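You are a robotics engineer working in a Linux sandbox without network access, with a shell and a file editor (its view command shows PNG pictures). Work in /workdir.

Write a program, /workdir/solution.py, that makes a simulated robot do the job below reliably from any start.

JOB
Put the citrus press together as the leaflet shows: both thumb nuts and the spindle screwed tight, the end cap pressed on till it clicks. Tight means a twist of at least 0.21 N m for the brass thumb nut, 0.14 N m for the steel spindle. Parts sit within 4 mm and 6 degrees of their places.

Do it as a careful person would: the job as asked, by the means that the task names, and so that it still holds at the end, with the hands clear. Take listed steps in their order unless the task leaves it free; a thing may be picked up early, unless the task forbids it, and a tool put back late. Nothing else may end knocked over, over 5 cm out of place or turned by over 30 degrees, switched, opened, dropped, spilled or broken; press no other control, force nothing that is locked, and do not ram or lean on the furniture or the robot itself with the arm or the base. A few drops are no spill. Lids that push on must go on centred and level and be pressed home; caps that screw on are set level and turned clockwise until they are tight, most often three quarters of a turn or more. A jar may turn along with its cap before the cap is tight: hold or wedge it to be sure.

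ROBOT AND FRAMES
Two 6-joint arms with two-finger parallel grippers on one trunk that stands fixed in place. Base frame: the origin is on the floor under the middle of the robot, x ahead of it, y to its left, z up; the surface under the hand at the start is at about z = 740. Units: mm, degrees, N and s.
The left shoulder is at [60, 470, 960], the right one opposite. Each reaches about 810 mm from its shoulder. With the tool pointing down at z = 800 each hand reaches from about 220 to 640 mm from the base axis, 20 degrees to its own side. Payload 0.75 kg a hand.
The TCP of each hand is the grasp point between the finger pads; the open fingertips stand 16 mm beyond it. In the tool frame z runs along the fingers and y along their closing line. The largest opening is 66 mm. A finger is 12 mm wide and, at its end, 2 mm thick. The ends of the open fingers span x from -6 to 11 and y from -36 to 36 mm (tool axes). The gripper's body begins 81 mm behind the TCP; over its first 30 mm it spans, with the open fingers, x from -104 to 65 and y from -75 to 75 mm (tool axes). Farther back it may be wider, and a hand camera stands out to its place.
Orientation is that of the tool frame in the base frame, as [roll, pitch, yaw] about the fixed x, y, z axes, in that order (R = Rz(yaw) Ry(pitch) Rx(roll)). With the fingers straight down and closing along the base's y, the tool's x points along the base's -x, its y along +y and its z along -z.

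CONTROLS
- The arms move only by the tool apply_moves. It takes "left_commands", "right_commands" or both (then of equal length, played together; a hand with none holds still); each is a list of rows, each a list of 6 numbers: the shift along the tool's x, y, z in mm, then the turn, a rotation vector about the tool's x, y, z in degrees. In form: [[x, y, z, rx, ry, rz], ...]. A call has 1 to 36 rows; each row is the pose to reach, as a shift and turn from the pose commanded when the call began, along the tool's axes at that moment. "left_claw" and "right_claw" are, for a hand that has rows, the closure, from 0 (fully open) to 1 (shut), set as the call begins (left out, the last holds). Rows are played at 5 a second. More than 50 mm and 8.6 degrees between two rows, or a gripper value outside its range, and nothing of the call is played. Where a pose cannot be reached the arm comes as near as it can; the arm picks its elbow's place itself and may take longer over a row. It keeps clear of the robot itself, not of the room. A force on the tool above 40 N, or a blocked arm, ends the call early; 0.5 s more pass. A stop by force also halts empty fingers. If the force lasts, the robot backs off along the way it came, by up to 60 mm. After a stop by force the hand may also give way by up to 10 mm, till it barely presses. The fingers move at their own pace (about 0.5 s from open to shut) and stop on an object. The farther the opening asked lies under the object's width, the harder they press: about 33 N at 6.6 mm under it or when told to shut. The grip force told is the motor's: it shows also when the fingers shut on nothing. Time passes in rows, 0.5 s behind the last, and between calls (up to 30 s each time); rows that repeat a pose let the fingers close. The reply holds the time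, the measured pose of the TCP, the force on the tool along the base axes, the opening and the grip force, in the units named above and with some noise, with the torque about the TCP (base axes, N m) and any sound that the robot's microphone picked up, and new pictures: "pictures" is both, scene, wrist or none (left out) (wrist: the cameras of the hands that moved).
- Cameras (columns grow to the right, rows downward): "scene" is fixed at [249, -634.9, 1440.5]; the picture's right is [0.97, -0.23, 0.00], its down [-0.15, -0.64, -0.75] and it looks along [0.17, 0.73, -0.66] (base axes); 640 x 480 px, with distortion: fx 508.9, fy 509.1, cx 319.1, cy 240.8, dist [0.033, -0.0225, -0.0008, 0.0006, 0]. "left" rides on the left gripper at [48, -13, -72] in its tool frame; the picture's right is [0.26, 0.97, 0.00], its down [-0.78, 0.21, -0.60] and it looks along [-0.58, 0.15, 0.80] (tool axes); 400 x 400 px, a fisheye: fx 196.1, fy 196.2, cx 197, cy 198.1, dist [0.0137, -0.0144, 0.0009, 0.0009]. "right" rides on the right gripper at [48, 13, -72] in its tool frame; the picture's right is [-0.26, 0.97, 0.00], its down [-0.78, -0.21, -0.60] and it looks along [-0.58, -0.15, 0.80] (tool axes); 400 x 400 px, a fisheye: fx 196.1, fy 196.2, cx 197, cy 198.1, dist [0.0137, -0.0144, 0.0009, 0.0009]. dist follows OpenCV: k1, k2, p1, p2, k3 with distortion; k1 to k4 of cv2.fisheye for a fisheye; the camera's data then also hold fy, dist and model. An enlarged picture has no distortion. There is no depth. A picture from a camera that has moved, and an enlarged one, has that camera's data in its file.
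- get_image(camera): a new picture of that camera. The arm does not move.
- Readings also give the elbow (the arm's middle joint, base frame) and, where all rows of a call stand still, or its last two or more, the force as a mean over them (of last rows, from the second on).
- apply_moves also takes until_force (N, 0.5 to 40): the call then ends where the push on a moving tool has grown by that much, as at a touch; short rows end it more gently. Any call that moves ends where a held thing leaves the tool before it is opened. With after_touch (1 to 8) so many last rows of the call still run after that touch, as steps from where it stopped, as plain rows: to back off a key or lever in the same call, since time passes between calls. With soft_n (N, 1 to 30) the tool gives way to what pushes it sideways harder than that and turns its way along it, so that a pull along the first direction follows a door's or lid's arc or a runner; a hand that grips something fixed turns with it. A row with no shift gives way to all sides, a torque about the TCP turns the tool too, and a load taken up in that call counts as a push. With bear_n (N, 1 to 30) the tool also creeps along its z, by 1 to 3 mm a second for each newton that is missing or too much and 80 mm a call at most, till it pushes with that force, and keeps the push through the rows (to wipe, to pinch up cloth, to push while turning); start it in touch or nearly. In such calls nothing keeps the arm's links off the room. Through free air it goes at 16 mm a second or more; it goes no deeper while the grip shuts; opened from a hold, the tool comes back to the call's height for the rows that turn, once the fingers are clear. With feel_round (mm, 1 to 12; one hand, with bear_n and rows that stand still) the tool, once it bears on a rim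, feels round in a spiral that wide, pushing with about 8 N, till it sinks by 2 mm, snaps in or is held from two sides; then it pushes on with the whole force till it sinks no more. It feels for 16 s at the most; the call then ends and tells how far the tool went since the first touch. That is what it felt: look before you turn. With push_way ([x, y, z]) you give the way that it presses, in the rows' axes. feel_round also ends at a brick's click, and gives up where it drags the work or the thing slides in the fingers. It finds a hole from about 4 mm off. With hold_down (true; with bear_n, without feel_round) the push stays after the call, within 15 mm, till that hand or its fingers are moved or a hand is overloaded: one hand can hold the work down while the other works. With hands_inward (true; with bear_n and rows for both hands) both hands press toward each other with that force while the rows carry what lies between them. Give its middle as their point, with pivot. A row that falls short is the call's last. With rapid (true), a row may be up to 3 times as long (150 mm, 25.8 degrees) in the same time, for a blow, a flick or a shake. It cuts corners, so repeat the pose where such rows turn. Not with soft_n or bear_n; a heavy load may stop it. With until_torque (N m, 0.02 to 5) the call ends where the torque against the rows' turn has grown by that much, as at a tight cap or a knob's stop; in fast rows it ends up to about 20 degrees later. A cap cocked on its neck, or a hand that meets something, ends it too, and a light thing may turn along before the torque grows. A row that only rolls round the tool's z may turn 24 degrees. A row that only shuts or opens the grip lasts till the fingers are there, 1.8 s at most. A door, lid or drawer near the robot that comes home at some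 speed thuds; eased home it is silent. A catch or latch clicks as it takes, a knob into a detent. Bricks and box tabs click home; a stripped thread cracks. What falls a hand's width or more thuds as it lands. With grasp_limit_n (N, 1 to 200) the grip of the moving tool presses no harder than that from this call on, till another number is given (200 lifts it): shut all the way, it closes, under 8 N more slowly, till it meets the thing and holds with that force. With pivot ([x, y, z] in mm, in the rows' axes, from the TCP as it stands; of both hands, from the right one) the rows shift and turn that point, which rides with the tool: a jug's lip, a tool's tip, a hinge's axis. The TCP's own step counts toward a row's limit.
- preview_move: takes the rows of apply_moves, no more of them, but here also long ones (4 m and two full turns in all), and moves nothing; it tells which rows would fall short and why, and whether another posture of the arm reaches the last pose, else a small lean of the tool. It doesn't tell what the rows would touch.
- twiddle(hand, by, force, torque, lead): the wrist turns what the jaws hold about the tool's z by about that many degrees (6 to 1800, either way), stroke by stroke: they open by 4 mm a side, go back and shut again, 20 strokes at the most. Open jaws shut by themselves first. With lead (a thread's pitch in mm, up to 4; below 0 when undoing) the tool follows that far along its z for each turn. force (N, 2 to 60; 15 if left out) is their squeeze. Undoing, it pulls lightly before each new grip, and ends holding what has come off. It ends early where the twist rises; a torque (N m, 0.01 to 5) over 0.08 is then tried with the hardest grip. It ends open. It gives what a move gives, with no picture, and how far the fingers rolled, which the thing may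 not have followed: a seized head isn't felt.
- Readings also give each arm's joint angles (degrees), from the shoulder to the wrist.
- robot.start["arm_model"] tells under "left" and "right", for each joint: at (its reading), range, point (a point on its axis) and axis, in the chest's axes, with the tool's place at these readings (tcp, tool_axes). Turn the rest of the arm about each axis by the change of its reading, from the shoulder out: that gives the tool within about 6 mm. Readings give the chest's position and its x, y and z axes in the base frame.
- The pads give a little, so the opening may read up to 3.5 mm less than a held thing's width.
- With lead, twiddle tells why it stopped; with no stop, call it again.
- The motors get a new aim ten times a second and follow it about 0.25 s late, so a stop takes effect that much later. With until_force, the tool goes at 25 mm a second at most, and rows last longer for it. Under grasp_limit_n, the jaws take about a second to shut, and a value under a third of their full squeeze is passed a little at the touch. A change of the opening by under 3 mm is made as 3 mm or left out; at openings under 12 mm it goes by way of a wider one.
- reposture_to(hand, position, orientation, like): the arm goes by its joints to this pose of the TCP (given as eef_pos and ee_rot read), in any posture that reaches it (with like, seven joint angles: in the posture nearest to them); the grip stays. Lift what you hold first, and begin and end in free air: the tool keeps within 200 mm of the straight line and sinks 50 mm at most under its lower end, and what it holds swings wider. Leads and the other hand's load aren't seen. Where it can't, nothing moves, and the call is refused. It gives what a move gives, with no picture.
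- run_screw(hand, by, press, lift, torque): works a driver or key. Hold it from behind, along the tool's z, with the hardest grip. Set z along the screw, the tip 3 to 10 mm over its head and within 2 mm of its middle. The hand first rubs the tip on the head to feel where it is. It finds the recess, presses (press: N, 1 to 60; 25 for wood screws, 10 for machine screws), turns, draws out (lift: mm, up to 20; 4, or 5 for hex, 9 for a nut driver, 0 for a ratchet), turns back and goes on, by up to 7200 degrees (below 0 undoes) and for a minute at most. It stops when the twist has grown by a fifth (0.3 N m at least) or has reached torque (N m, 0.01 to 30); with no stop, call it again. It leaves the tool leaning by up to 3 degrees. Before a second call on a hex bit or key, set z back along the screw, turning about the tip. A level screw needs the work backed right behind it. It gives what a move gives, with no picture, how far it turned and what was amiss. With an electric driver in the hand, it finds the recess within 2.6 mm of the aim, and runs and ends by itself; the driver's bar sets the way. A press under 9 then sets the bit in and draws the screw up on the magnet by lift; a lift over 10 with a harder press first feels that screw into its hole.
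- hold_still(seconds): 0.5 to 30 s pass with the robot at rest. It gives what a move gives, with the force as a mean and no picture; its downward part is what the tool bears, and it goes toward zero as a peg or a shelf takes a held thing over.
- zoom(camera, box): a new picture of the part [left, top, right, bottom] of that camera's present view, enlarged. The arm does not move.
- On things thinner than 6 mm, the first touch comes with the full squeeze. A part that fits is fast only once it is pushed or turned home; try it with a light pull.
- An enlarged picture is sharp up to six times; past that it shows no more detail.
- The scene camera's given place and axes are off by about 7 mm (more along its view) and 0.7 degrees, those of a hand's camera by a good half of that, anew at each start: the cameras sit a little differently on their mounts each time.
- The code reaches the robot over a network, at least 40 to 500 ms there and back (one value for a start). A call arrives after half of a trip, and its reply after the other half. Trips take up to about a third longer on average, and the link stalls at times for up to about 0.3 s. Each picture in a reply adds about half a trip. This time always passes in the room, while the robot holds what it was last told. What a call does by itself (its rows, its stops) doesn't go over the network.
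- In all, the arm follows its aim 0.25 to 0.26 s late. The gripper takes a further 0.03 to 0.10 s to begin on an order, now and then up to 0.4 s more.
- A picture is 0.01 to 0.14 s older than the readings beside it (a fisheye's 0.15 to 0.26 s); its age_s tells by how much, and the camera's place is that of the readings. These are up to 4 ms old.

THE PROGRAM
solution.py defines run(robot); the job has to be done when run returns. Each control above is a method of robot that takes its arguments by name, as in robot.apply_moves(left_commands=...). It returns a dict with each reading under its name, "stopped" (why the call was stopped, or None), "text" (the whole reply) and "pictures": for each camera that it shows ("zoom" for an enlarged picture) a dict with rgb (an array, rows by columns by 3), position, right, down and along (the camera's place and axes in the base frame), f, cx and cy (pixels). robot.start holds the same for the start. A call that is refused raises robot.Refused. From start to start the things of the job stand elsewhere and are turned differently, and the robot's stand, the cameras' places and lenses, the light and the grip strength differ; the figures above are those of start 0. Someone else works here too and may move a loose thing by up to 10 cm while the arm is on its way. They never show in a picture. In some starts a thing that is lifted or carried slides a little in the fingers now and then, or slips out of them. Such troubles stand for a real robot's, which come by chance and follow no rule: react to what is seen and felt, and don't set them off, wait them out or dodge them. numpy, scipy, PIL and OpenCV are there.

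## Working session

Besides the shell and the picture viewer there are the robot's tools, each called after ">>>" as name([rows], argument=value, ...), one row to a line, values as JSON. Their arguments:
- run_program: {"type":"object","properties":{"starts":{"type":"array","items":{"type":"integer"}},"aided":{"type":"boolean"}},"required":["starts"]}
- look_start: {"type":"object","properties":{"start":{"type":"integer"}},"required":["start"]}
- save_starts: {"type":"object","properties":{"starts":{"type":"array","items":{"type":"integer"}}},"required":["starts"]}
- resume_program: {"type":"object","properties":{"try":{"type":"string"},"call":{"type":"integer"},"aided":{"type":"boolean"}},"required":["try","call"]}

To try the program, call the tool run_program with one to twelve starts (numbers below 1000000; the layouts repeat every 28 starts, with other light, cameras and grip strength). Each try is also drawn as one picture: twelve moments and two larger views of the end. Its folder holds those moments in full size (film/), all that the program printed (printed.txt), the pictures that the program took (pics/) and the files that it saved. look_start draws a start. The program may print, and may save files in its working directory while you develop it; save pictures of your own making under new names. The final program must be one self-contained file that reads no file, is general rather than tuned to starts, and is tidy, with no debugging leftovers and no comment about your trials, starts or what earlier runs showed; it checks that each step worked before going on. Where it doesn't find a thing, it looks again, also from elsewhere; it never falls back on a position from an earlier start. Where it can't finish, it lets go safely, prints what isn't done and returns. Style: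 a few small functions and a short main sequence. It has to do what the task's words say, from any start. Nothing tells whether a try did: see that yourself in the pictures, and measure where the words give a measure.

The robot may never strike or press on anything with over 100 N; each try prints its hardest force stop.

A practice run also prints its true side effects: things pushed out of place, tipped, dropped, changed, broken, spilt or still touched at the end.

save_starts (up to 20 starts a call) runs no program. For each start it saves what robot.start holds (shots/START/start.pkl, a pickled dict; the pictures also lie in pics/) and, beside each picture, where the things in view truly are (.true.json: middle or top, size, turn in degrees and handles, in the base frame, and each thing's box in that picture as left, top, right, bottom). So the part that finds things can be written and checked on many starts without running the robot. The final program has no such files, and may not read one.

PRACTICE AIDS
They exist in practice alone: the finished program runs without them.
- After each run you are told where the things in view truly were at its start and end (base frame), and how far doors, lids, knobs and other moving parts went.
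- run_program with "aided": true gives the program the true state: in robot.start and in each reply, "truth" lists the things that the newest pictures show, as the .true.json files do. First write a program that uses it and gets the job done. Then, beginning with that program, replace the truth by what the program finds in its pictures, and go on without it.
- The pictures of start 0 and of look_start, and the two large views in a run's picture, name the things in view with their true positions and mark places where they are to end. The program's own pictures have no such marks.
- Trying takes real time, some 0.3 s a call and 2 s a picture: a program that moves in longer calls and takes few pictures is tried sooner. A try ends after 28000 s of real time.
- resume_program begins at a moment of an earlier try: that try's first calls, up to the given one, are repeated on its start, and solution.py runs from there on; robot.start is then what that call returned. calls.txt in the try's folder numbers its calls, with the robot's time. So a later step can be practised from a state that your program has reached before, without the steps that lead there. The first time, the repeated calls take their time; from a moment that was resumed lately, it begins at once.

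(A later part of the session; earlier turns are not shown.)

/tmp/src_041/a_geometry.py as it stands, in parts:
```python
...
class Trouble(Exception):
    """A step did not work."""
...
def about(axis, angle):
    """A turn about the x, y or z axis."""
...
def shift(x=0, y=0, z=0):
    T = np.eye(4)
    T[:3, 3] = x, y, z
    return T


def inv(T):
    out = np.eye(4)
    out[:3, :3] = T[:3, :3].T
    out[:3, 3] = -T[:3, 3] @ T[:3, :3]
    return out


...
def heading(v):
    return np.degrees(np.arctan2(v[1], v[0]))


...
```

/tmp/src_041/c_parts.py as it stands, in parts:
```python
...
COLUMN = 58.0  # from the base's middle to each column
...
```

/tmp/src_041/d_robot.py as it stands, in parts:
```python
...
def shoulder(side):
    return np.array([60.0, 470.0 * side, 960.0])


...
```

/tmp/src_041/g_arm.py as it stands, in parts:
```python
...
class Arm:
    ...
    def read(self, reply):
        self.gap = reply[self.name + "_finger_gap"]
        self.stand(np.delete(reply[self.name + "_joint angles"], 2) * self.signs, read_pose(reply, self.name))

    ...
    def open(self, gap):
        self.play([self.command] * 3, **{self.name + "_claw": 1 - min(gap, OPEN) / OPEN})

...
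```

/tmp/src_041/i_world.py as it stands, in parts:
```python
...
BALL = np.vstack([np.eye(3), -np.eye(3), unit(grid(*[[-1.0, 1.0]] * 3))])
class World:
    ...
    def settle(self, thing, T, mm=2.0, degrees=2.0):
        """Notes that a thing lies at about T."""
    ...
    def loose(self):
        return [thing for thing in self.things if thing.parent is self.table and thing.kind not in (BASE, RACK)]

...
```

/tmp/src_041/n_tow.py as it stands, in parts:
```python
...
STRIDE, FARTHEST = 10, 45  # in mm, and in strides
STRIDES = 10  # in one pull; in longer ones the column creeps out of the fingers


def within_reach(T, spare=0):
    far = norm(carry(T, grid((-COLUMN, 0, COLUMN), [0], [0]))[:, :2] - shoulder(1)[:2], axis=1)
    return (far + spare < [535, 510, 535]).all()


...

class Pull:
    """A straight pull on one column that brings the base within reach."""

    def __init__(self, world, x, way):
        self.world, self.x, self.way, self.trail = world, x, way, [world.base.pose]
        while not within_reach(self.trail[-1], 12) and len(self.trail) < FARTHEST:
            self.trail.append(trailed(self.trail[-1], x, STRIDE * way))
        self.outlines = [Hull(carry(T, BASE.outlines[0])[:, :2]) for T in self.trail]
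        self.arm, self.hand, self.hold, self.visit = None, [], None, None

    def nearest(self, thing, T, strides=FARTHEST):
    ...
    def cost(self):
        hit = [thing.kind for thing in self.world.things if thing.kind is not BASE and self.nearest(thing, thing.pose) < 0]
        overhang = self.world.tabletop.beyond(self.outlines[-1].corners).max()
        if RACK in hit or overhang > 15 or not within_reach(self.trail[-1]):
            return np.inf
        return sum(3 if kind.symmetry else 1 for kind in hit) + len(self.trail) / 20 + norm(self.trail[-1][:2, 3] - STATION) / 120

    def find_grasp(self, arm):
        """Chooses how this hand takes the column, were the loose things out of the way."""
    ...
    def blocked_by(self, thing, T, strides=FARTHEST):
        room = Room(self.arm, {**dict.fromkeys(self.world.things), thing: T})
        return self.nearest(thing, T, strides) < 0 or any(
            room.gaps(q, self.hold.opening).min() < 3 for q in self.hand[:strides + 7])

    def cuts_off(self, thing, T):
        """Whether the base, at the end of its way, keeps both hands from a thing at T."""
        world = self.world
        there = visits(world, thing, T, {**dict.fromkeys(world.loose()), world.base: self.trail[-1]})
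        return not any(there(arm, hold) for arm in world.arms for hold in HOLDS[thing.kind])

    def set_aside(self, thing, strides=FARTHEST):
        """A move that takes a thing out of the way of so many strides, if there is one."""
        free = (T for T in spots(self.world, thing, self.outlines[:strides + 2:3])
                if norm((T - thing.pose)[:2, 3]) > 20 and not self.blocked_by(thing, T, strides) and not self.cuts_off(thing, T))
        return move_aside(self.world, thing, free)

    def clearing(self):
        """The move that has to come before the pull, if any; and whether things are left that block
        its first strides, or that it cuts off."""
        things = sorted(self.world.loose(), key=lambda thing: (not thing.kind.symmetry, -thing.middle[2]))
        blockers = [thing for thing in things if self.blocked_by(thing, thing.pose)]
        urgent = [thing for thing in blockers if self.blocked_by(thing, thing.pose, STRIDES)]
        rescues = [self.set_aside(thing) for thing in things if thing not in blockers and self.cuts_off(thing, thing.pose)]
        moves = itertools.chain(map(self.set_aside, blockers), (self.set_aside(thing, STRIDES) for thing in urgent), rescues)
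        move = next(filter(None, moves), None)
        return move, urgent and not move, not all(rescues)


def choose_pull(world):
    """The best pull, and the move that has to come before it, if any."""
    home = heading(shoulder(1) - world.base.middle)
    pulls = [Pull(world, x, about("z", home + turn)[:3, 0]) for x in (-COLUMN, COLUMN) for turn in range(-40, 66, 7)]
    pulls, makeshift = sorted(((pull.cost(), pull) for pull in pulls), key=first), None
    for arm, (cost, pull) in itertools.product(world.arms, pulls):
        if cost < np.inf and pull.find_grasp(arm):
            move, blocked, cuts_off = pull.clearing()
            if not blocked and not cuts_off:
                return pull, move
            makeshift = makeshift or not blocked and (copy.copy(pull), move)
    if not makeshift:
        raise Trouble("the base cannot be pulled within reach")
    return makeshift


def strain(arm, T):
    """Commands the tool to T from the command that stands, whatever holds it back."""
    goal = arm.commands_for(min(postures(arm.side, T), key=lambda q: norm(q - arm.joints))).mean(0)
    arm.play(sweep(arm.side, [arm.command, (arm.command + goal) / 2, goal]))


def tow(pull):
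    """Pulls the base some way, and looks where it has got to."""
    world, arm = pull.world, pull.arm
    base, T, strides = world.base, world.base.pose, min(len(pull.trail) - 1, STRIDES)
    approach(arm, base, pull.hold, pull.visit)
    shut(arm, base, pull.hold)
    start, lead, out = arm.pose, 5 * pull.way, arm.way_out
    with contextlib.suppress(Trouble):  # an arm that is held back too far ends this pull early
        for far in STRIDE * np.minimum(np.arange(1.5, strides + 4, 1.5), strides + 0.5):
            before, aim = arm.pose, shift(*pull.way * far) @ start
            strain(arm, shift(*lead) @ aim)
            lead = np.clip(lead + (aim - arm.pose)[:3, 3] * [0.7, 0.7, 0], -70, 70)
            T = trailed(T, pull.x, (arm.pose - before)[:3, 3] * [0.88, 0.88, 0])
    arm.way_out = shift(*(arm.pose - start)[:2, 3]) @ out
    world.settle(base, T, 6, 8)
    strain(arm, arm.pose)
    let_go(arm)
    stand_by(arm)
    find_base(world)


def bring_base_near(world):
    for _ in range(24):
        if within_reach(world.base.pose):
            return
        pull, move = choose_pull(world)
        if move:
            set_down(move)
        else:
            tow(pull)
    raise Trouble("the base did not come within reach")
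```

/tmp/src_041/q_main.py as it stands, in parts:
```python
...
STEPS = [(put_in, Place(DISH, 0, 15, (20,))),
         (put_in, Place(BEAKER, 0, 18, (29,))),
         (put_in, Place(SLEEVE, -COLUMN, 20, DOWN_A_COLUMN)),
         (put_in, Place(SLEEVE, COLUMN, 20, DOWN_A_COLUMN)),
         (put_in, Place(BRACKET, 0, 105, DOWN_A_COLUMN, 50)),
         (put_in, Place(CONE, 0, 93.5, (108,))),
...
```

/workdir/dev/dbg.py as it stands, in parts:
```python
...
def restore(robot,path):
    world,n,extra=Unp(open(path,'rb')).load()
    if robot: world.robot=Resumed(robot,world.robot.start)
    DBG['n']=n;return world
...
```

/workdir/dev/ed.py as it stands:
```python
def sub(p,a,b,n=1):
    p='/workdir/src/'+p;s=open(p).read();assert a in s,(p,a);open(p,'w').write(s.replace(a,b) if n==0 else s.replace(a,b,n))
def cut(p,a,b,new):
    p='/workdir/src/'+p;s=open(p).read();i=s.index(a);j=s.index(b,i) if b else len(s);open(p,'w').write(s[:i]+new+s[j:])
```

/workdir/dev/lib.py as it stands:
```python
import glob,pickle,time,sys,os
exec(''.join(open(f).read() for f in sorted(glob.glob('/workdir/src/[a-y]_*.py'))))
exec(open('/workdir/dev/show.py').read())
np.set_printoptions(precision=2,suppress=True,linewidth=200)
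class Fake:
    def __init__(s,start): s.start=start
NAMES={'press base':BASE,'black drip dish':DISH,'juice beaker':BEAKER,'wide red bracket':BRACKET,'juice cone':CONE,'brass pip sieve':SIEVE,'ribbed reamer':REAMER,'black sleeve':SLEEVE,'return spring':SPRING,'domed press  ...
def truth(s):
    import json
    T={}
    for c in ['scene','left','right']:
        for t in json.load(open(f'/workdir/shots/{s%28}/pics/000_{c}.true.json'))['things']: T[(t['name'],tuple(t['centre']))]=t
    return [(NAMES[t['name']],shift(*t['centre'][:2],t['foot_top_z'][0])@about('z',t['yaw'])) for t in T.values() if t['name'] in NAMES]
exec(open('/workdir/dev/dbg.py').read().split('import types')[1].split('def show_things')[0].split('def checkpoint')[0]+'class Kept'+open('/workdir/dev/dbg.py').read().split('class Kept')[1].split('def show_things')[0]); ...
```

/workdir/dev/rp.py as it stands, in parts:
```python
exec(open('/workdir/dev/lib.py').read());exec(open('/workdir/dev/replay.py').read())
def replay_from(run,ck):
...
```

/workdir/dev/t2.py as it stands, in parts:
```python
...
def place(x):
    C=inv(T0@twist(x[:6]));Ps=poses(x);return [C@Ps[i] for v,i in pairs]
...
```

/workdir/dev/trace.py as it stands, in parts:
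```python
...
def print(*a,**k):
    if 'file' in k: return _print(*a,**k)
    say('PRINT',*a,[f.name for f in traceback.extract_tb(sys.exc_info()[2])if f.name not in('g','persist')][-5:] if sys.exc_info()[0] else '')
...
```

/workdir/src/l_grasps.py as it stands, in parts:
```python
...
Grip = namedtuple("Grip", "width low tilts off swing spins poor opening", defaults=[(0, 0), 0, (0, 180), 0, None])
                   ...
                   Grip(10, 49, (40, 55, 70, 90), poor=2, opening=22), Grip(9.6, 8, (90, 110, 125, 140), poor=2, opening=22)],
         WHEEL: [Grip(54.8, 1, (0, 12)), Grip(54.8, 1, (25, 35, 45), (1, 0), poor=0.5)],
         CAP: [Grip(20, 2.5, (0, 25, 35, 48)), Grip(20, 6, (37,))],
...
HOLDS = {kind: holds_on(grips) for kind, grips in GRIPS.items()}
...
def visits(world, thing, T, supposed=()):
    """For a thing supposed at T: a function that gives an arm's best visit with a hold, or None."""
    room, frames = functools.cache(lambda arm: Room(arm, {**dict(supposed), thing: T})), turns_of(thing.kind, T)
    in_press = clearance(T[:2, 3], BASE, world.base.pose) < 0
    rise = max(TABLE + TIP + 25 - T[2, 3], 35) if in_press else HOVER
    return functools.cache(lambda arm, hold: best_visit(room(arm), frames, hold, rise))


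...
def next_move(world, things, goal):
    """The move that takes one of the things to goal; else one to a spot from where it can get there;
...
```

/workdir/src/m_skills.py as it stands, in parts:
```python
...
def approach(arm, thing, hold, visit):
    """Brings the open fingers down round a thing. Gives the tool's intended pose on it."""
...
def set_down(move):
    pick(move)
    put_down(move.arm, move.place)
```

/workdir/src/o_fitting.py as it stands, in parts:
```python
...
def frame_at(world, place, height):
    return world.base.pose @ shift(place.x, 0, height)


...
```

```bash
cd /workdir; grep -h "spind" runs/037_start27/dbg.txt | grep -h "MISSING\|PICK" | sed -E 's/.*(spind\([^)]*\)).*/\1/' | cut -c1-150 | head -8; grep -h "MISSING" runs/041_start55/dbg.txt | sed -E 's/^( *[0-9.]+ #[0-9]+).*(spind\([^)]*\)|MISSING .*spindle.*).*/\1 \2/' | cut -c1-120; ls runs/041_start55/film | head -20
```

```text
 112.8 #118 base(490,-36,0) sleev(597,45,0) reame(306,-342,0) sleev(394,-38,0) brack(487,186,0) dish(629,291,-0) handw(281,23,-0) rack(503,-272,-0) ca
spind(721,-331,13,T90)
spind(721,-330,13,T90)
spind(721,-330,13,T90)
spind(721,-331,13,T90)
spind(721,-331,13,T90)
spind(721,-330,13,T90)
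spind(721,-330,13,T90)
 197.8 #191 MISSING ['spindle']
 197.8 #191 MISSING ['spindle']
2079.6 #1205 spind(720,-332,13,T90)
2187.8 #1299 spind(721,-332,13,T90)
2283.4 #1391 spind(721,-332,13,T90)
2379.3 #1481 spind(722,-332,13,T90)
2475.2 #1573 spind(721,-332,13,T90)
2573.3 #1667 spind(721,-332,13,T90)
2670.7 #1757 spind(722,-332,13,T90)
2767.6 #1847 spind(721,-332,13,T90)
00_0s.png
01_47s.png
02_96s.png
03_173s.png
04_347s.png
05_575s.png
06_995s.png
07_1329s.png
08_1640s.png
09_1918s.png
10_2361s.png
11_2808s.png
```

View /workdir/runs/041_start55/film.png

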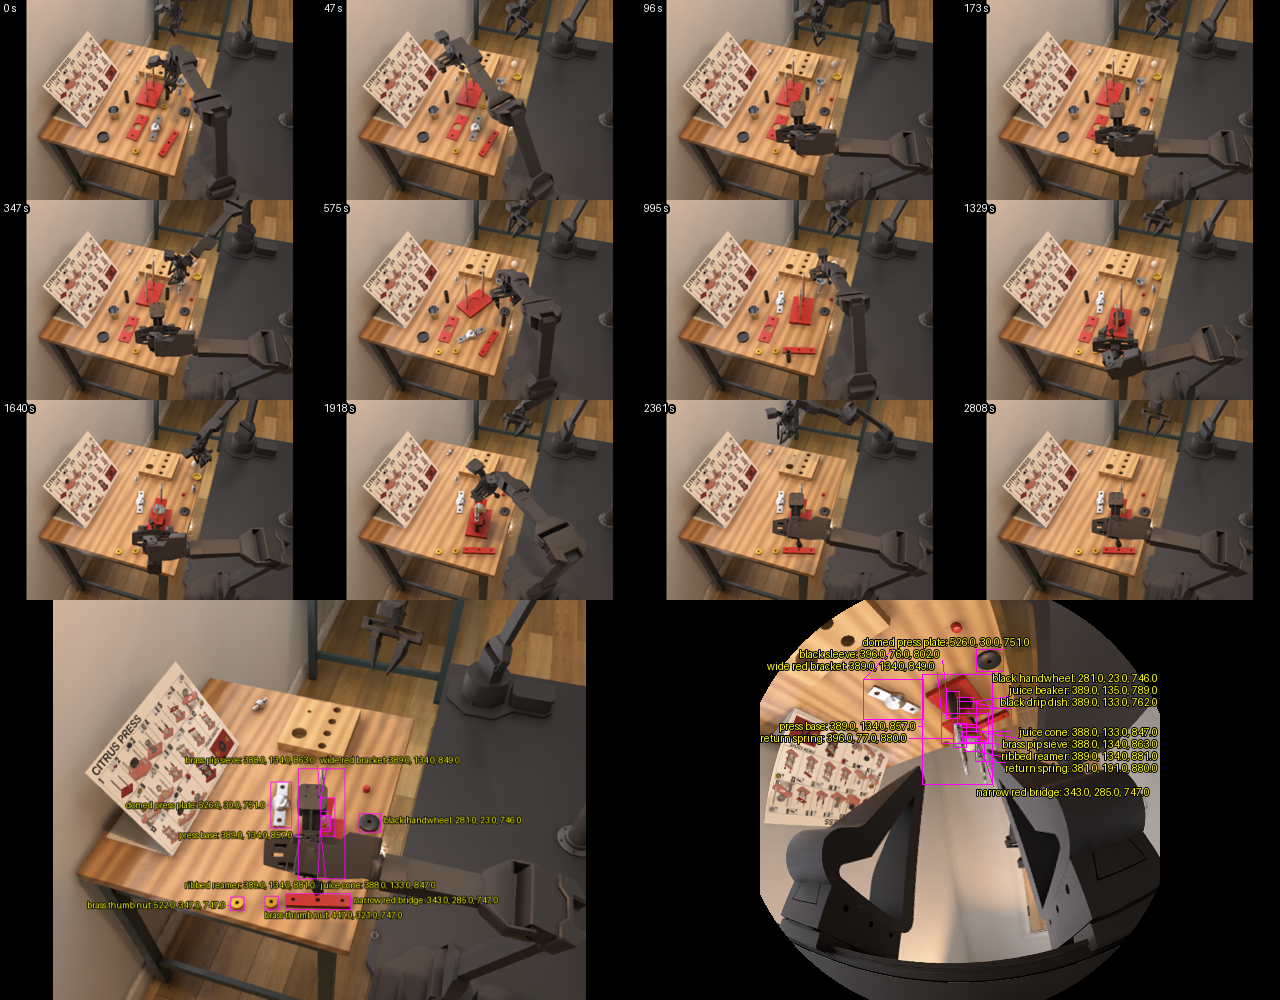

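```bash
cd /workdir; python3 - <<'E'
exec(open('dev/ed.py').read())
sub('l_grasps.py','WHEEL: [Grip(54.8, 1, (0, 12)), Grip(54.8, 1, (25, 35, 45), (1, 0), poor=0.5)],','WHEEL: [Grip(54.8, 1.5, (0, 12)), Grip(54.8, 1.5, (25, 35, 45), (1, 0), poor=0.5)],')
sub('n_tow.py','''STRIDES = 10  # in one pull; in longer ones the column creeps out of the fingers
''','''STRIDES = 10  # in one pull; in longer ones the column creeps out of the fingers
STRAY = 20  # how far from its planned end the base may come to stand
''')
sub('n_tow.py','''class Pull:
''','''def reachable(world, thing, T, base_pose):
    """Whether a hand gets at a thing at T, with the base at that pose or gone, and no loose thing about."""
    there = visits(world, thing, T, {**dict.fromkeys(world.loose()), world.base: base_pose})
    return any(there(arm, hold) for arm in world.arms for hold in HOLDS[thing.kind])


class Pull:
''')
sub('n_tow.py','''        self.arm, self.hand, self.hold, self.visit = None, [], None, None
''','''        self.arm, self.hand, self.hold, self.visit, self.stray = None, [], None, None, 0
''')
cut('n_tow.py','    def cuts_off(self','    def set_aside(','''    def cuts_off(self, thing, T):
        """Whether no hand may get at a thing at T, once the base is near the end of its way."""
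        ends = [shift(*off) @ self.trail[-1] for off in np.unique(self.stray * BALL[[0, 1, 3, 4]], axis=0)]
        return not all(reachable(self.world, thing, T, end) for end in ends)

''')
sub('n_tow.py','''        rescues = [self.set_aside(thing) for thing in things if thing not in blockers and self.cuts_off(thing, thing.pose)]
''','''        rescues = [self.set_aside(thing) for thing in things if thing not in blockers
                   and self.cuts_off(thing, thing.pose) and reachable(self.world, thing, thing.pose, None)]
''')
cut('n_tow.py','def choose_pull','def strain','''def choose_pull(world):
    """The best pull whose way can be cleared; if possible one that cuts nothing off."""
    home = heading(shoulder(1) - world.base.middle)
    pulls = [Pull(world, x, about("z", home + turn)[:3, 0]) for x in (-COLUMN, COLUMN) for turn in range(-40, 66, 7)]
    pulls, makeshift = sorted((pull for pull in pulls if pull.cost() < np.inf), key=Pull.cost), None
    for arm, stray, pull in itertools.product(world.arms, (STRAY, 0), pulls):
        if pull.find_grasp(arm):
            pull.stray = stray
            _, blocked, cuts_off = pull.clearing()
            if not blocked and not cuts_off:
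                return pull
            makeshift = makeshift or not blocked and copy.copy(pull)
    if not makeshift:
        raise Trouble("the base cannot be pulled within reach")
    return makeshift


def make_way(pull):
    """Sets aside what has to go before a pull. Tells whether it can begin."""
    for _ in range(12):
        move, blocked, _ = pull.clearing()
        if not move:
            return not blocked
        set_down(move)
    return False


''')
sub('n_tow.py','''    approach(arm, base, pull.hold, pull.visit)
''','''    approach(arm, base, pull.hold, pull.visit._replace(frame=T @ inv(pull.trail[0]) @ pull.visit.frame))
''')
cut('n_tow.py','def bring_base_near',None,'''def bring_base_near(world):
    for _ in range(10):
        if within_reach(world.base.pose):
            return
        if make_way(pull := choose_pull(world)):
            tow(pull)
    raise Trouble("the base did not come within reach")


''')
E
sed -n '20,110p' src/n_tow.py; ls dev; grep -n "choose_pull" dev/*.py
```

```text
def reachable(world, thing, T, base_pose):
    """Whether a hand gets at a thing at T, with the base at that pose or gone, and no loose thing about."""
    there = visits(world, thing, T, {**dict.fromkeys(world.loose()), world.base: base_pose})
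    return any(there(arm, hold) for arm in world.arms for hold in HOLDS[thing.kind])


class Pull:
    """A straight pull on one column that brings the base within reach."""

    def __init__(self, world, x, way):
        self.world, self.x, self.way, self.trail = world, x, way, [world.base.pose]
        while not within_reach(self.trail[-1], 12) and len(self.trail) < FARTHEST:
            self.trail.append(trailed(self.trail[-1], x, STRIDE * way))
        self.outlines = [Hull(carry(T, BASE.outlines[0])[:, :2]) for T in self.trail]
        self.arm, self.hand, self.hold, self.visit, self.stray = None, [], None, None, 0

    def nearest(self, thing, T, strides=FARTHEST):
        """How near the base comes to a thing at T, less what is allowed for its straying."""
        points = carry(T, thing.kind.skin[::3])[:, :2]
        gaps = [outline.beyond(points).min() for outline in self.outlines[:strides + 2]]
        return min(gap - min(10 + k, 22, gaps[0] - 3 + k / 2) for k, gap in enumerate(gaps))

    def cost(self):
        hit = [thing.kind for thing in self.world.things if thing.kind is not BASE and self.nearest(thing, thing.pose) < 0]
        overhang = self.world.tabletop.beyond(self.outlines[-1].corners).max()
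        if RACK in hit or overhang > 15 or not within_reach(self.trail[-1]):
            return np.inf
        return sum(3 if kind.symmetry else 1 for kind in hit) + len(self.trail) / 20 + norm(self.trail[-1][:2, 3] - STATION) / 120

    def find_grasp(self, arm):
        """Chooses how this hand takes the column, were the loose things out of the way."""
        base, gone, self.arm = self.world.base, dict.fromkeys(self.world.loose()), arm
        frames = [base.pose @ shift(self.x) @ about("z", turn) for turn in range(0, 360, 15)]
        frames = [frame for frame in frames if angle(frame[:3, 0], -self.way) < (50 if arm.side > 0 else 120)]
        options = [(visit.cost + hold.cost, hold, visit) for hold in HOLDS[BASE]
                   if (visit := best_visit(Room(arm, gone), frames, hold, TIP - 15))]
        for strides, (_, self.hold, self.visit) in itertools.product((FARTHEST, STRIDES), sorted(options, key=first)):
            T, trail = self.visit.frame @ self.hold.pose, self.trail[1:strides + 1]
            down = straight(arm.side, self.visit.above, T)
            along = down and straight(arm.side, down[-1], shift(*self.way * STRIDE * (len(trail) - 0.1)) @ T, STRIDE)
            if along and all(Room(arm, {**gone, base: T}).gaps(q, self.hold.opening).min() > 0 for q, T in zip(along, trail)):
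                self.hand = down[-6:] + along
                return True
        return False

    def blocked_by(self, thing, T, strides=FARTHEST):
        room = Room(self.arm, {**dict.fromkeys(self.world.things), thing: T})
        return self.nearest(thing, T, strides) < 0 or any(
            room.gaps(q, self.hold.opening).min() < 3 for q in self.hand[:strides + 7])

    def cuts_off(self, thing, T):
        """Whether no hand may get at a thing at T, once the base is near the end of its way."""
        ends = [shift(*off) @ self.trail[-1] for off in np.unique(self.stray * BALL[[0, 1, 3, 4]], axis=0)]
        return not all(reachable(self.world, thing, T, end) for end in ends)

    def set_aside(self, thing, strides=FARTHEST):
        """A move that takes a thing out of the way of so many strides, if there is one."""
        free = (T for T in spots(self.world, thing, self.outlines[:strides + 2:3])
                if norm((T - thing.pose)[:2, 3]) > 20 and not self.blocked_by(thing, T, strides) and not self.cuts_off(thing, T))
        return move_aside(self.world, thing, free)

    def clearing(self):
        """The move that has to come before the pull, if any; and whether things are left that block
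        its first strides, or that it cuts off."""
        things = sorted(self.world.loose(), key=lambda thing: (not thing.kind.symmetry, -thing.middle[2]))
        blockers = [thing for thing in things if self.blocked_by(thing, thing.pose)]
        urgent = [thing for thing in blockers if self.blocked_by(thing, thing.pose, STRIDES)]
        rescues = [self.set_aside(thing) for thing in things if thing not in blockers
                   and self.cuts_off(thing, thing.pose) and reachable(self.world, thing, thing.pose, None)]
        moves = itertools.chain(map(self.set_aside, blockers), (self.set_aside(thing, STRIDES) for thing in urgent), rescues)
        move = next(filter(None, moves), None)
        return move, urgent and not move, not all(rescues)


def choose_pull(world):
    """The best pull whose way can be cleared; if possible one that cuts nothing off."""
    home = heading(shoulder(1) - world.base.middle)
    pulls = [Pull(world, x, about("z", home + turn)[:3, 0]) for x in (-COLUMN, COLUMN) for turn in range(-40, 66, 7)]
    pulls, makeshift = sorted((pull for pull in pulls if pull.cost() < np.inf), key=Pull.cost), None
    for arm, stray, pull in itertools.product(world.arms, (STRAY, 0), pulls):
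        if pull.find_grasp(arm):
            pull.stray = stray
            _, blocked, cuts_off = pull.clearing()
            if not blocked and not cuts_off:
                return pull
            makeshift = makeshift or not blocked and copy.copy(pull)
    if not makeshift:
        raise Trouble("the base cannot be pulled within reach")
    return makeshift
calib.py
cases.py
cs.py
dbg.py
e1.py
e2.py
e3.py
e4.py
e5.py
e6.py
ed.py
exp.py
j1.py
kin.py
lib.py
models.py
pfit.py
plot.py
r1.py
r2.py
r3.py
r4.py
r5.py
replay.py
rp.py
s1.py
s2.py
s3.py
s4.py
s5.py
s6.py
show.py
t1.py
t2.py
t3.py
t4.py
t5.py
t6.py
t7.py
trace.py
u1.py
u10.py
u2.py
u3.py
u4.py
u5.py
u6.py
u7.py
u8.py
u9.py
vis.py
w1.py
w2.py
w3.py
w4.py
x1.py
x2.py
x3.py
x4.py
x5.py
x6.py
x7.py
y1.py
y2.py
z1.py
z2.py
z3.py
z4.py
```

```bash
cd /workdir; grep -l "bring_base_near" dev/*.py /tmp/*.py 2>/dev/null; grep -n "def set_down\|def tow" dev/*.py /tmp/*.py 2>/dev/null
```

```text
dev/s3.py
dev/x2.py
dev/y1.py
dev/s3.py:8:def set_down(move):
dev/s3.py:10:def tow(p):
dev/x2.py:43:def set_down(move):
dev/x2.py:46:def tow(p):
```

```bash
cd /workdir; cat dev/x2.py; cat dev/y1.py
```

```text
STEPS = [(DISH, 0, 15,[20]), (BEAKER, 0, 18,[29]), (SLEEVE, -COLUMN, 20,[235,206.5]), (SLEEVE, COLUMN, 20,[235,206.5]), (BRACKET, 0, 105,[235,206.5]), (CONE, 0, 93.5,[108]), (SIEVE, 0, 115.5,[122.5]), (REAMER, 0, 125.5,[131.5]), (SPRING, -COLUMN, 113,[235,206.5]),(SPRING, COLUMN, 113,[235,206.5]), (PLATE, 0, 168,[235,206.5]), (BRIDGE, 0, 206.5,[235])]
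def rep(thing,goal,m): say(m,thing.kind.name,'offset',np.array(offset(thing,goal)),(inv(goal)@thing.pose)[:3,3])
def wiggle(arm,goal,radius):
    poses=[]
    for k in range(1,25):
        a=k*np.pi/4;r=radius*min(k/12,1,(24-k)/3)
        poses.append(tool_for(arm,goal@shift(r*np.cos(a),r*np.sin(a))@about('z',r*np.sin(a*0.37)*bool(arm.held.kind.symmetry))))
    arm.go(*poses,step=8,touching=True)
def fetch(world,k,goal,rise,most=180):
    while True:
        move,final=next_move(world,[t for t in world.things if t.kind is k and t.parent is not world.base],goal,rise,most)
        say('MOVE',k.name,move.arm.name,'final' if final else move.place.frame[:3,3],'cost %.1f tilt %d'%(move.cost,move.hold.tilt))
        if final: break
        set_down(move);stand_by(move.arm)
    pick(move);say('held gap',move.arm.gap)
    travel(move.arm,move.place.above);return move
def gate(arm,at,g,z,top):
    thing=arm.held
    arm.go(tool_for(arm,at(g+7)),step=12 if g<235 else 20,touching=not top)
    for attempt in range(4):
        watch(arm,at(g));align(arm,at(g+4),.6);rep(thing,at(g),'before gate')
        deep=max(g-7,z-2)
        arm.go(tool_for(arm,at(deep)),step=3,touching=True);rep(thing,at(g),'after gate')
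        if offset(thing,at(g))[1]>-2.5:
            wiggle(arm,at(deep),2+attempt/2);rep(thing,at(g),'after WIGGLE')
        watch(arm,at(g));rep(thing,at(g),'seen')
        if offset(thing,at(g))[1]<-2.5: return
        arm.go(raised(arm.pose,5),step=3,touching=True)
    raise Trouble('blocked')
def step(world,k,x,z,gates):
    base=world.base;at=lambda h:base.pose@shift(x,0,h);rise=max(260-z,50)
    move=fetch(world,k,at(z),rise);arm,thing=move.arm,move.thing
    for g in gates: gate(arm,at,g,z,g==gates[0])
    if offset(thing,at(z))[1]>12: arm.go(tool_for(arm,at(z+6)),step=12,touching=True)
    arm.go(tool_for(arm,at(z-3)),step=3,touching=True);watch(arm,at(z));rep(thing,at(z),'seat')
    world.belief.attach(thing, world.base, spread(1, 1.5))
    back_off(arm,move.hold.opening,rise);stand_by(arm)
    world.belief.loosen(base,spread((1,1,0),(0,0,.5)))
    for a in world.arms: world.examine(a,base.middle,130)
    for a in world.arms: world.examine(a,thing.middle,thing.kind.bounds.radius+10)
    rep(thing,at(z),'DONE');say('base',base.pose[:3,3],heading(base.pose[:2,0]))
_sd=set_down
def set_down(move):
    say('SET DOWN',move.thing.kind.name,move.arm.name,move.thing.middle,'->',move.place.frame[:3,3],move.hold.tilt);_sd(move)
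_tow=tow
def tow(p):
    say('TOW',p.x,heading(p.way),len(p.trail),p.hold.tilt,'from',p.world.base.pose[:2,3],heading(p.world.base.pose[:2,0]),'expect',p.trail[min(len(p.trail)-1,13)][:2,3],heading(p.trail[min(len(p.trail)-1,13)][:2,0]));_tow(p);say('TOWED',p.world.base.pose[:2,3],heading(p.world.base.pose[:2,0]))
def run(robot):
    world=World(robot)
    try:
        survey(world);show_things(world);checkpoint(world,'survey')
        bring_base_near(world);show_things(world);checkpoint(world,'towed')
        for i,s in enumerate(STEPS): step(world,*s);checkpoint(world,str(i))
    except Exception: say(traceback.format_exc())
    finish()
START=int(os.getcwd().split('start')[-1].split('_')[0]) if 'start' in os.getcwd() else 0
def exp_torque(world):
    persist(world, bring_base_near); persist(world, *STEPS[11])
    place, thread = STEPS[12][1:]
    thing = persist(world, put_in, place); arm = come_over(world, thing, place); snug=False
    for _ in range(22):
        roll(arm, -ROLL - arm.command[5], arm.hold.opening)
        left = height_of(world, thing) - thread.end
        steer(arm, upright_over(arm, place, thread.end + left), 1.2, step=8)
        if snug and left < 1.5: break
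        snug = run_down(arm, 360 * (left - 0.5) / thread.pitch) or left < 0.3
        thing.local = raised(thing.local, -np.clip(left, 0, thread.pitch * ROLL / 180))
    checkpoint(world,'snug')
    for rep_ in range(2):
      for dx,dz,step in ((0,0,2),(-2.5,0,2),(-5,0,2),(2,0,2),(0,-4.5,2),(-2.5,-4.5,2),(-2.5,-4.5,1),(-2.5,-4.5,6)):
        roll(arm, (-100,20)[rep_] - arm.command[5], arm.hold.opening)
        height_of(world, thing)
        T=upright_over(arm, place, thread.end + dz)@shift(dx)
        steer(arm, T, 0.7, step=8)
        free=[roll(arm,2,arm.hold.opening,0) for _ in range(4)]
        at=(inv(arm.pose)@thing.pose)[:3,3]
        tw=[roll(arm, 1, 0, 6, grasp_limit_n=200)];g=arm.gap
        for _ in range(9): tw.append(roll(arm,step,0,0))
        say('TRIAL',dx,dz,step,'at',at.round(1),'free',np.array(free),'tw',np.array(tw),'gap',g,arm.gap,DBG['r']['left_grasp_force'])
    roll(arm, -arm.command[5], arm.hold.opening)
    steer(arm, upright_over(arm, place, thread.end-3), 0.7, step=8)
    for tq in (0.22,0.3,0.45):
        r=arm.act('twiddle',hand='left',by=30,force=60,torque=tq,lead=1.25);say('TWIDDLE',tq,[l for l in r['text'].split('\n') if not re.match('(left|right)_|chest|time',l)])
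    let_go(arm)
def flip_to(world,thing,lean):
    for k in range(4):
        goal=spots(world,thing,(),lean)[0]
        if angle(thing.pose[:3,2],UP)>lean-15: return
        here=visits(world,thing,thing.pose)
        m=move_aside(world,thing,spots(world,thing,(),lean))
        if not m:
            f=relay(world,thing,here,visits(world,thing,goal),90);m=f[1] if f else move_aside(world,thing,spots(world,thing,(),0))
        if not m: say('NO MOVE');return
        set_down(m)
def exp_flip(world,kinds):
    for kind in kinds:
        def one(world,_):
            thing=min((t for t in world.loose() if t.kind is kind),key=lambda t:t.pose[2,2])
            flip_to(world,thing,180)
        def back(world,_):
            for _ in range(5):
                thing=min((t for t in world.loose() if t.kind is kind),key=lambda t:t.pose[2,2])
                say('STATE',kind.name,round(angle(thing.pose[:3,2],UP)))
                if thing.pose[2,2]>.99: return
                set_down(next_move(world,[thing],spots(world,thing,(),0)[0])[0])
        try:
            globals()['TRIES']=2
            try: persist(world,one,Place(kind,0,0,0))
            except Trouble: [get_clear(a) for a in world.arms]
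            for t in [t for t in world.loose() if t.kind is kind]: world.lose(t)
            look_round(world);globals()['TRIES']=3
            persist(world,back,Place(kind,0,0,0))
        except Exception: say(traceback.format_exc()[-600:])
def exp_spindle(world):
    def go(world,_):
        t=[t for t in world.loose() if t.kind is SPINDLE][0]
        m=move_aside(world,t,spots(world,t))
        if not m: raise Trouble('no move')
        set_down(m)
    persist(world,go,STEPS[14][1])
def main(robot):
    if START in (21,): return _run(robot)
    world=World(robot);survey(world)
    if START in (12,13,8): exp_torque(world)
    if START==14: exp_spindle(world);exp_flip(world,[NUT,DISH])
    if START==16: exp_flip(world,[CAP,SIEVE,NUT])
    if START==6: exp_flip(world,[CONE,BEAKER,CAP])
    if START==7: exp_flip(world,[DISH,NUT,SIEVE])
def run(robot): guarded(main,robot)
```

```bash
cd /workdir; cat > dev/dry.py <<'E'
import sys,os
os.environ['OMP_NUM_THREADS']=os.environ['OPENBLAS_NUM_THREADS']='1'
exec(open('/workdir/dev/lib.py').read().replace('/workdir/src/',os.environ.get('SRC','/workdir/src')+'/'))
cv2.setNumThreads(1)
LOG=[]
def set_down(m):
    w=m.arm.world;LOG.append(m.thing.kind.name.split()[-1][:5]+':'+m.arm.name[0]);w.settle(m.thing,shift(*RNG.normal(0,1.2,2))@m.place.frame)
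def tow(p):
    w=p.world;k=min(len(p.trail)-1,STRIDES);T=p.trail[k]
    w.settle(w.base,shift(*(p.way*RNG.normal(5,4))[:2])@shift(*RNG.normal(0,4,2))@T@about('z',RNG.normal(0,3)));LOG.append('TOW%s%s'%(p.arm.name[0],getattr(p,'stray','')))
def step(w,place):
    for _ in range(8):
        things=[t for t in w.loose() if t.kind is place.kind]
        if not things: LOG.append('(no %s)'%place.kind.name);return
        m,final=next_move(w,things,frame_at(w,place,place.seat+place.slide))
        if final:
            m.thing.parent,m.thing.local=w.base,shift(place.x,0,place.seat);return
        set_down(m)
    raise Trouble('8 moves '+place.kind.name)
def keep(w,f,*a):
    for lee in (0,1,2,3):
        w.leeway=lee
        try: return f(w,*a)
        except Trouble as e: LOG.append('[%s]'%str(e)[4:24])
    raise Trouble
for run in sys.argv[1:]:
    RNG=np.random.default_rng(int(os.environ.get('SEED',0)));LOG.clear();t0=time.time()
    w=restore(None,f'/workdir/runs/{run}/ck_survey.pkl')
    try:
        keep(w,bring_base_near);LOG.append('| %d s |'%(time.time()-t0))
        for _,place,*r in STEPS: keep(w,step,place)
        LOG.append('OK')
    except Trouble: LOG.append('FAILED')
    print(run,' '.join(LOG),'%d s'%(time.time()-t0),flush=True)
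E
(timeout 570 python3 dev/dry.py 041_start55 041_start44 041_start46 > /tmp/d1.txt 2>&1 &) ; timeout 570 python3 dev/dry.py 041_start52 041_start70 041_start54 041_start58 > /tmp/d2.txt 2>&1; cat /tmp/d1.txt /tmp/d2.txt
```

```text
041_start55 plate:l brack:l nut:l TOWl20 TOWl20 plate:l bridg:l TOWl20 | 53 s | sieve:r reame:r (no spindle) OK 81 s
041_start44 plate:l sleev:l TOWl20 TOWl20 | 41 s | beake:r cone:r reame:r sprin:r OK 85 s
041_start52 sprin:l cone:r nut:l handw:l TOWl20 TOWl20 TOWl20 | 53 s | cone:r sieve:r reame:r sprin:r OK 98 s
041_start70 sieve:l TOWl20 | 25 s | [spindle cannot be go] spind:r OK 67 s
```

```bash
cd /workdir; cat /tmp/d1.txt /tmp/d2.txt; ps aux | grep dry.py | head; grep -c make_way src/n_tow.py solution.py
```

```text
041_start55 plate:l brack:l nut:l TOWl20 TOWl20 plate:l bridg:l TOWl20 | 53 s | sieve:r reame:r (no spindle) OK 81 s
041_start44 plate:l sleev:l TOWl20 TOWl20 | 41 s | beake:r cone:r reame:r sprin:r OK 85 s
041_start52 sprin:l cone:r nut:l handw:l TOWl20 TOWl20 TOWl20 | 53 s | cone:r sieve:r reame:r sprin:r OK 98 s
041_start70 sieve:l TOWl20 | 25 s | [spindle cannot be go] spind:r OK 67 s
agent    17339  0.0  0.0   4320  2616 ?        S    12:31   0:00 grep dry.py
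src/n_tow.py:2
solution.py:0
```

```bash
cd /workdir; python3 - <<'E'
s=open('dev/dry.py').read()
s=s.replace("for run in sys.argv[1:]:","""if os.environ.get('V'):
    _cl=Pull.clearing
    def cl(p):
        t=time.time();r=_cl(p);w=p.world
        print('  clearing',p.arm.name[0],p.x,round(heading(p.way)),len(p.trail),p.stray,'end',p.trail[-1][:2,3].round(),'->',r[0] and r[0].thing.kind.name,'blocked',bool(r[1]),'cuts',r[2],
          [x.kind.name for x in w.loose() if not p.blocked_by(x,x.pose) and p.cuts_off(x,x.pose)] if r[2] else '','%.0f s'%(time.time()-t),LOG[-1:],flush=True);return r
    Pull.clearing=cl
for run in sys.argv[1:]:""")
open('dev/dry.py','w').write(s)
E
(V=1 timeout 300 python3 dev/dry.py 041_start46 > /tmp/d1.txt 2>&1 &) ; V=1 timeout 300 python3 dev/dry.py 041_start54 > /tmp/d2.txt 2>&1; cat /tmp/d1.txt; echo; cat /tmp/d2.txt
```

```text
  clearing l 58.0 121 31 20 end [431. 172.] -> press plate blocked False cuts False  6 s []
  clearing l 58.0 121 31 20 end [431. 172.] -> press plate blocked False cuts False  6 s []
  clearing l 58.0 121 31 20 end [431. 172.] -> beaker blocked False cuts False  8 s ['plate:l']
  clearing l 58.0 121 31 20 end [431. 172.] -> drip dish blocked False cuts False  8 s ['beake:l']
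  clearing l 58.0 121 31 20 end [431. 172.] -> None blocked True cuts False  7 s ['dish:l']
  clearing l 58.0 121 31 20 end [431. 172.] -> None blocked True cuts False  7 s ['dish:l']
  clearing l 58.0 114 32 20 end [457. 198.] -> drip dish blocked False cuts False  10 s ['dish:l']
  clearing l 58.0 114 32 20 end [457. 198.] -> drip dish blocked False cuts False  10 s ['dish:l']
  clearing l 58.0 114 32 20 end [457. 198.] -> None blocked True cuts False  6 s ['dish:l']
  clearing l 58.0 114 32 20 end [457. 198.] -> None blocked True cuts False  7 s ['dish:l']
  clearing l 58.0 121 31 20 end [431. 172.] -> drip dish blocked False cuts False  7 s ['dish:l']
  clearing l 58.0 121 31 20 end [431. 172.] -> drip dish blocked False cuts False  7 s ['dish:l']
  clearing l 58.0 121 31 20 end [431. 172.] -> None blocked True cuts False  7 s ['dish:l']
  clearing l 58.0 121 31 20 end [431. 172.] -> None blocked True cuts False  7 s ['dish:l']
  clearing l 58.0 114 32 20 end [457. 198.] -> drip dish blocked False cuts False  10 s ['dish:l']
  clearing l 58.0 114 32 20 end [457. 198.] -> drip dish blocked False cuts False  10 s ['dish:l']
  clearing l 58.0 114 32 20 end [457. 198.] -> None blocked True cuts False  6 s ['dish:l']
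  clearing l 58.0 114 32 20 end [457. 198.] -> None blocked True cuts False  6 s ['dish:l']
  clearing l 58.0 121 31 20 end [431. 172.] -> drip dish blocked False cuts False  7 s ['dish:l']
  clearing l 58.0 121 31 20 end [431. 172.] -> drip dish blocked False cuts False  7 s ['dish:l']
  clearing l 58.0 121 31 20 end [431. 172.] -> None blocked True cuts False  7 s ['dish:l']
  clearing l 58.0 121 31 20 end [431. 172.] -> None blocked True cuts False  7 s ['dish:l']
  clearing l 58.0 114 32 20 end [457. 198.] -> drip dish blocked False cuts False  7 s ['dish:l']
  clearing l 58.0 114 32 20 end [457. 198.] -> drip dish blocked False cuts False  7 s ['dish:l']
  clearing l 58.0 114 32 20 end [457. 198.] -> None blocked True cuts False  6 s ['dish:l']
  clearing l 58.0 114 32 20 end [457. 198.] -> None blocked True cuts False  6 s ['dish:l']
  clearing l 58.0 121 31 20 end [431. 172.] -> drip dish blocked False cuts False  7 s ['dish:l']
  clearing l 58.0 121 31 20 end [431. 172.] -> drip dish blocked False cuts False  7 s ['dish:l']
  clearing l 58.0 121 31 20 end [431. 172.] -> None blocked True cuts False  7 s ['dish:l']
  clearing l 58.0 121 31 20 end [431. 172.] -> None blocked True cuts False  7 s ['dish:l']
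  clearing l 58.0 114 32 20 end [457. 198.] -> drip dish blocked False cuts False  10 s ['dish:l']
  clearing l 58.0 114 32 20 end [457. 198.] -> drip dish blocked False cuts False  10 s ['dish:l']
  clearing l 58.0 114 32 20 end [457. 198.] -> None blocked True cuts False  6 s ['dish:l']
  clearing l 58.0 114 32 20 end [457. 198.] -> None blocked True cuts False  6 s ['dish:l']
  clearing l 58.0 121 31 20 end [431. 172.] -> drip dish blocked False cuts False  7 s ['dish:l']
  clearing l 58.0 121 31 20 end [431. 172.] -> drip dish blocked False cuts False  7 s ['dish:l']
  clearing l 58.0 121 31 20 end [431. 172.] -> None blocked True cuts False  7 s ['dish:l']
  clearing l 58.0 121 31 20 end [431. 172.] -> None blocked True cuts False  7 s ['dish:l']
  clearing l 58.0 114 32 20 end [457. 198.] -> drip dish blocked False cuts False  10 s ['dish:l']

  clearing l -58.0 101 32 20 end [451. 214.] -> press plate blocked False cuts False  6 s []
  clearing l -58.0 101 32 20 end [451. 214.] -> press plate blocked False cuts False  6 s []
  clearing l -58.0 101 32 20 end [451. 214.] -> None blocked True cuts False  8 s ['plate:l']
  clearing l -58.0 101 32 20 end [451. 214.] -> None blocked True cuts False  8 s ['plate:l']
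  clearing l 58.0 122 31 20 end [445. 194.] -> drip dish blocked False cuts False  7 s ['plate:l']
  clearing l 58.0 122 31 20 end [445. 194.] -> drip dish blocked False cuts False  7 s ['plate:l']
  clearing l 58.0 122 31 20 end [445. 194.] -> None blocked True cuts False  8 s ['dish:l']
  clearing l 58.0 122 31 20 end [445. 194.] -> None blocked True cuts False  8 s ['dish:l']
  clearing l -58.0 101 32 20 end [451. 214.] -> drip dish blocked False cuts False  8 s ['dish:l']
  clearing l -58.0 101 32 20 end [451. 214.] -> drip dish blocked False cuts False  8 s ['dish:l']
  clearing l -58.0 101 32 20 end [451. 214.] -> None blocked True cuts False  8 s ['dish:l']
  clearing l -58.0 101 32 20 end [451. 214.] -> None blocked True cuts False  8 s ['dish:l']
  clearing l 58.0 122 31 20 end [445. 194.] -> drip dish blocked False cuts False  7 s ['dish:l']
  clearing l 58.0 122 31 20 end [445. 194.] -> drip dish blocked False cuts False  8 s ['dish:l']
  clearing l 58.0 122 31 20 end [445. 194.] -> None blocked True cuts False  8 s ['dish:l']
  clearing l 58.0 122 31 20 end [445. 194.] -> None blocked True cuts False  8 s ['dish:l']
  clearing l -58.0 101 32 20 end [451. 214.] -> drip dish blocked False cuts False  7 s ['dish:l']
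  clearing l -58.0 101 32 20 end [451. 214.] -> drip dish blocked False cuts False  8 s ['dish:l']
  clearing l -58.0 101 32 20 end [451. 214.] -> None blocked True cuts False  8 s ['dish:l']
  clearing l -58.0 101 32 20 end [451. 214.] -> None blocked True cuts False  8 s ['dish:l']
  clearing l 58.0 122 31 20 end [445. 194.] -> drip dish blocked False cuts False  7 s ['dish:l']
  clearing l 58.0 122 31 20 end [445. 194.] -> drip dish blocked False cuts False  7 s ['dish:l']
  clearing l 58.0 122 31 20 end [445. 194.] -> None blocked True cuts False  8 s ['dish:l']
  clearing l 58.0 122 31 20 end [445. 194.] -> None blocked True cuts False  8 s ['dish:l']
  clearing l -58.0 101 32 20 end [451. 214.] -> drip dish blocked False cuts False  7 s ['dish:l']
  clearing l -58.0 101 32 20 end [451. 214.] -> drip dish blocked False cuts False  7 s ['dish:l']
  clearing l -58.0 101 32 20 end [451. 214.] -> None blocked True cuts False  11 s ['dish:l']
  clearing l 58.0 122 31 20 end [445. 194.] -> drip dish blocked False cuts False  7 s ['dish:l']
  clearing l 58.0 122 31 20 end [445. 194.] -> drip dish blocked False cuts False  8 s ['dish:l']
  clearing l 58.0 122 31 20 end [445. 194.] -> None blocked True cuts False  8 s ['dish:l']
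  clearing l 58.0 122 31 20 end [445. 194.] -> None blocked True cuts False  8 s ['dish:l']
  clearing l -58.0 101 32 20 end [451. 214.] -> drip dish blocked False cuts False  7 s ['dish:l']
  clearing l -58.0 101 32 20 end [451. 214.] -> drip dish blocked False cuts False  7 s ['dish:l']
  clearing l -58.0 101 32 20 end [451. 214.] -> None blocked True cuts False  8 s ['dish:l']
  clearing l -58.0 101 32 20 end [451. 214.] -> None blocked True cuts False  8 s ['dish:l']
  clearing l 58.0 122 31 20 end [445. 194.] -> drip dish blocked False cuts False  8 s ['dish:l']
  clearing l 58.0 122 31 20 end [445. 194.] -> drip dish blocked False cuts False  8 s ['dish:l']
```

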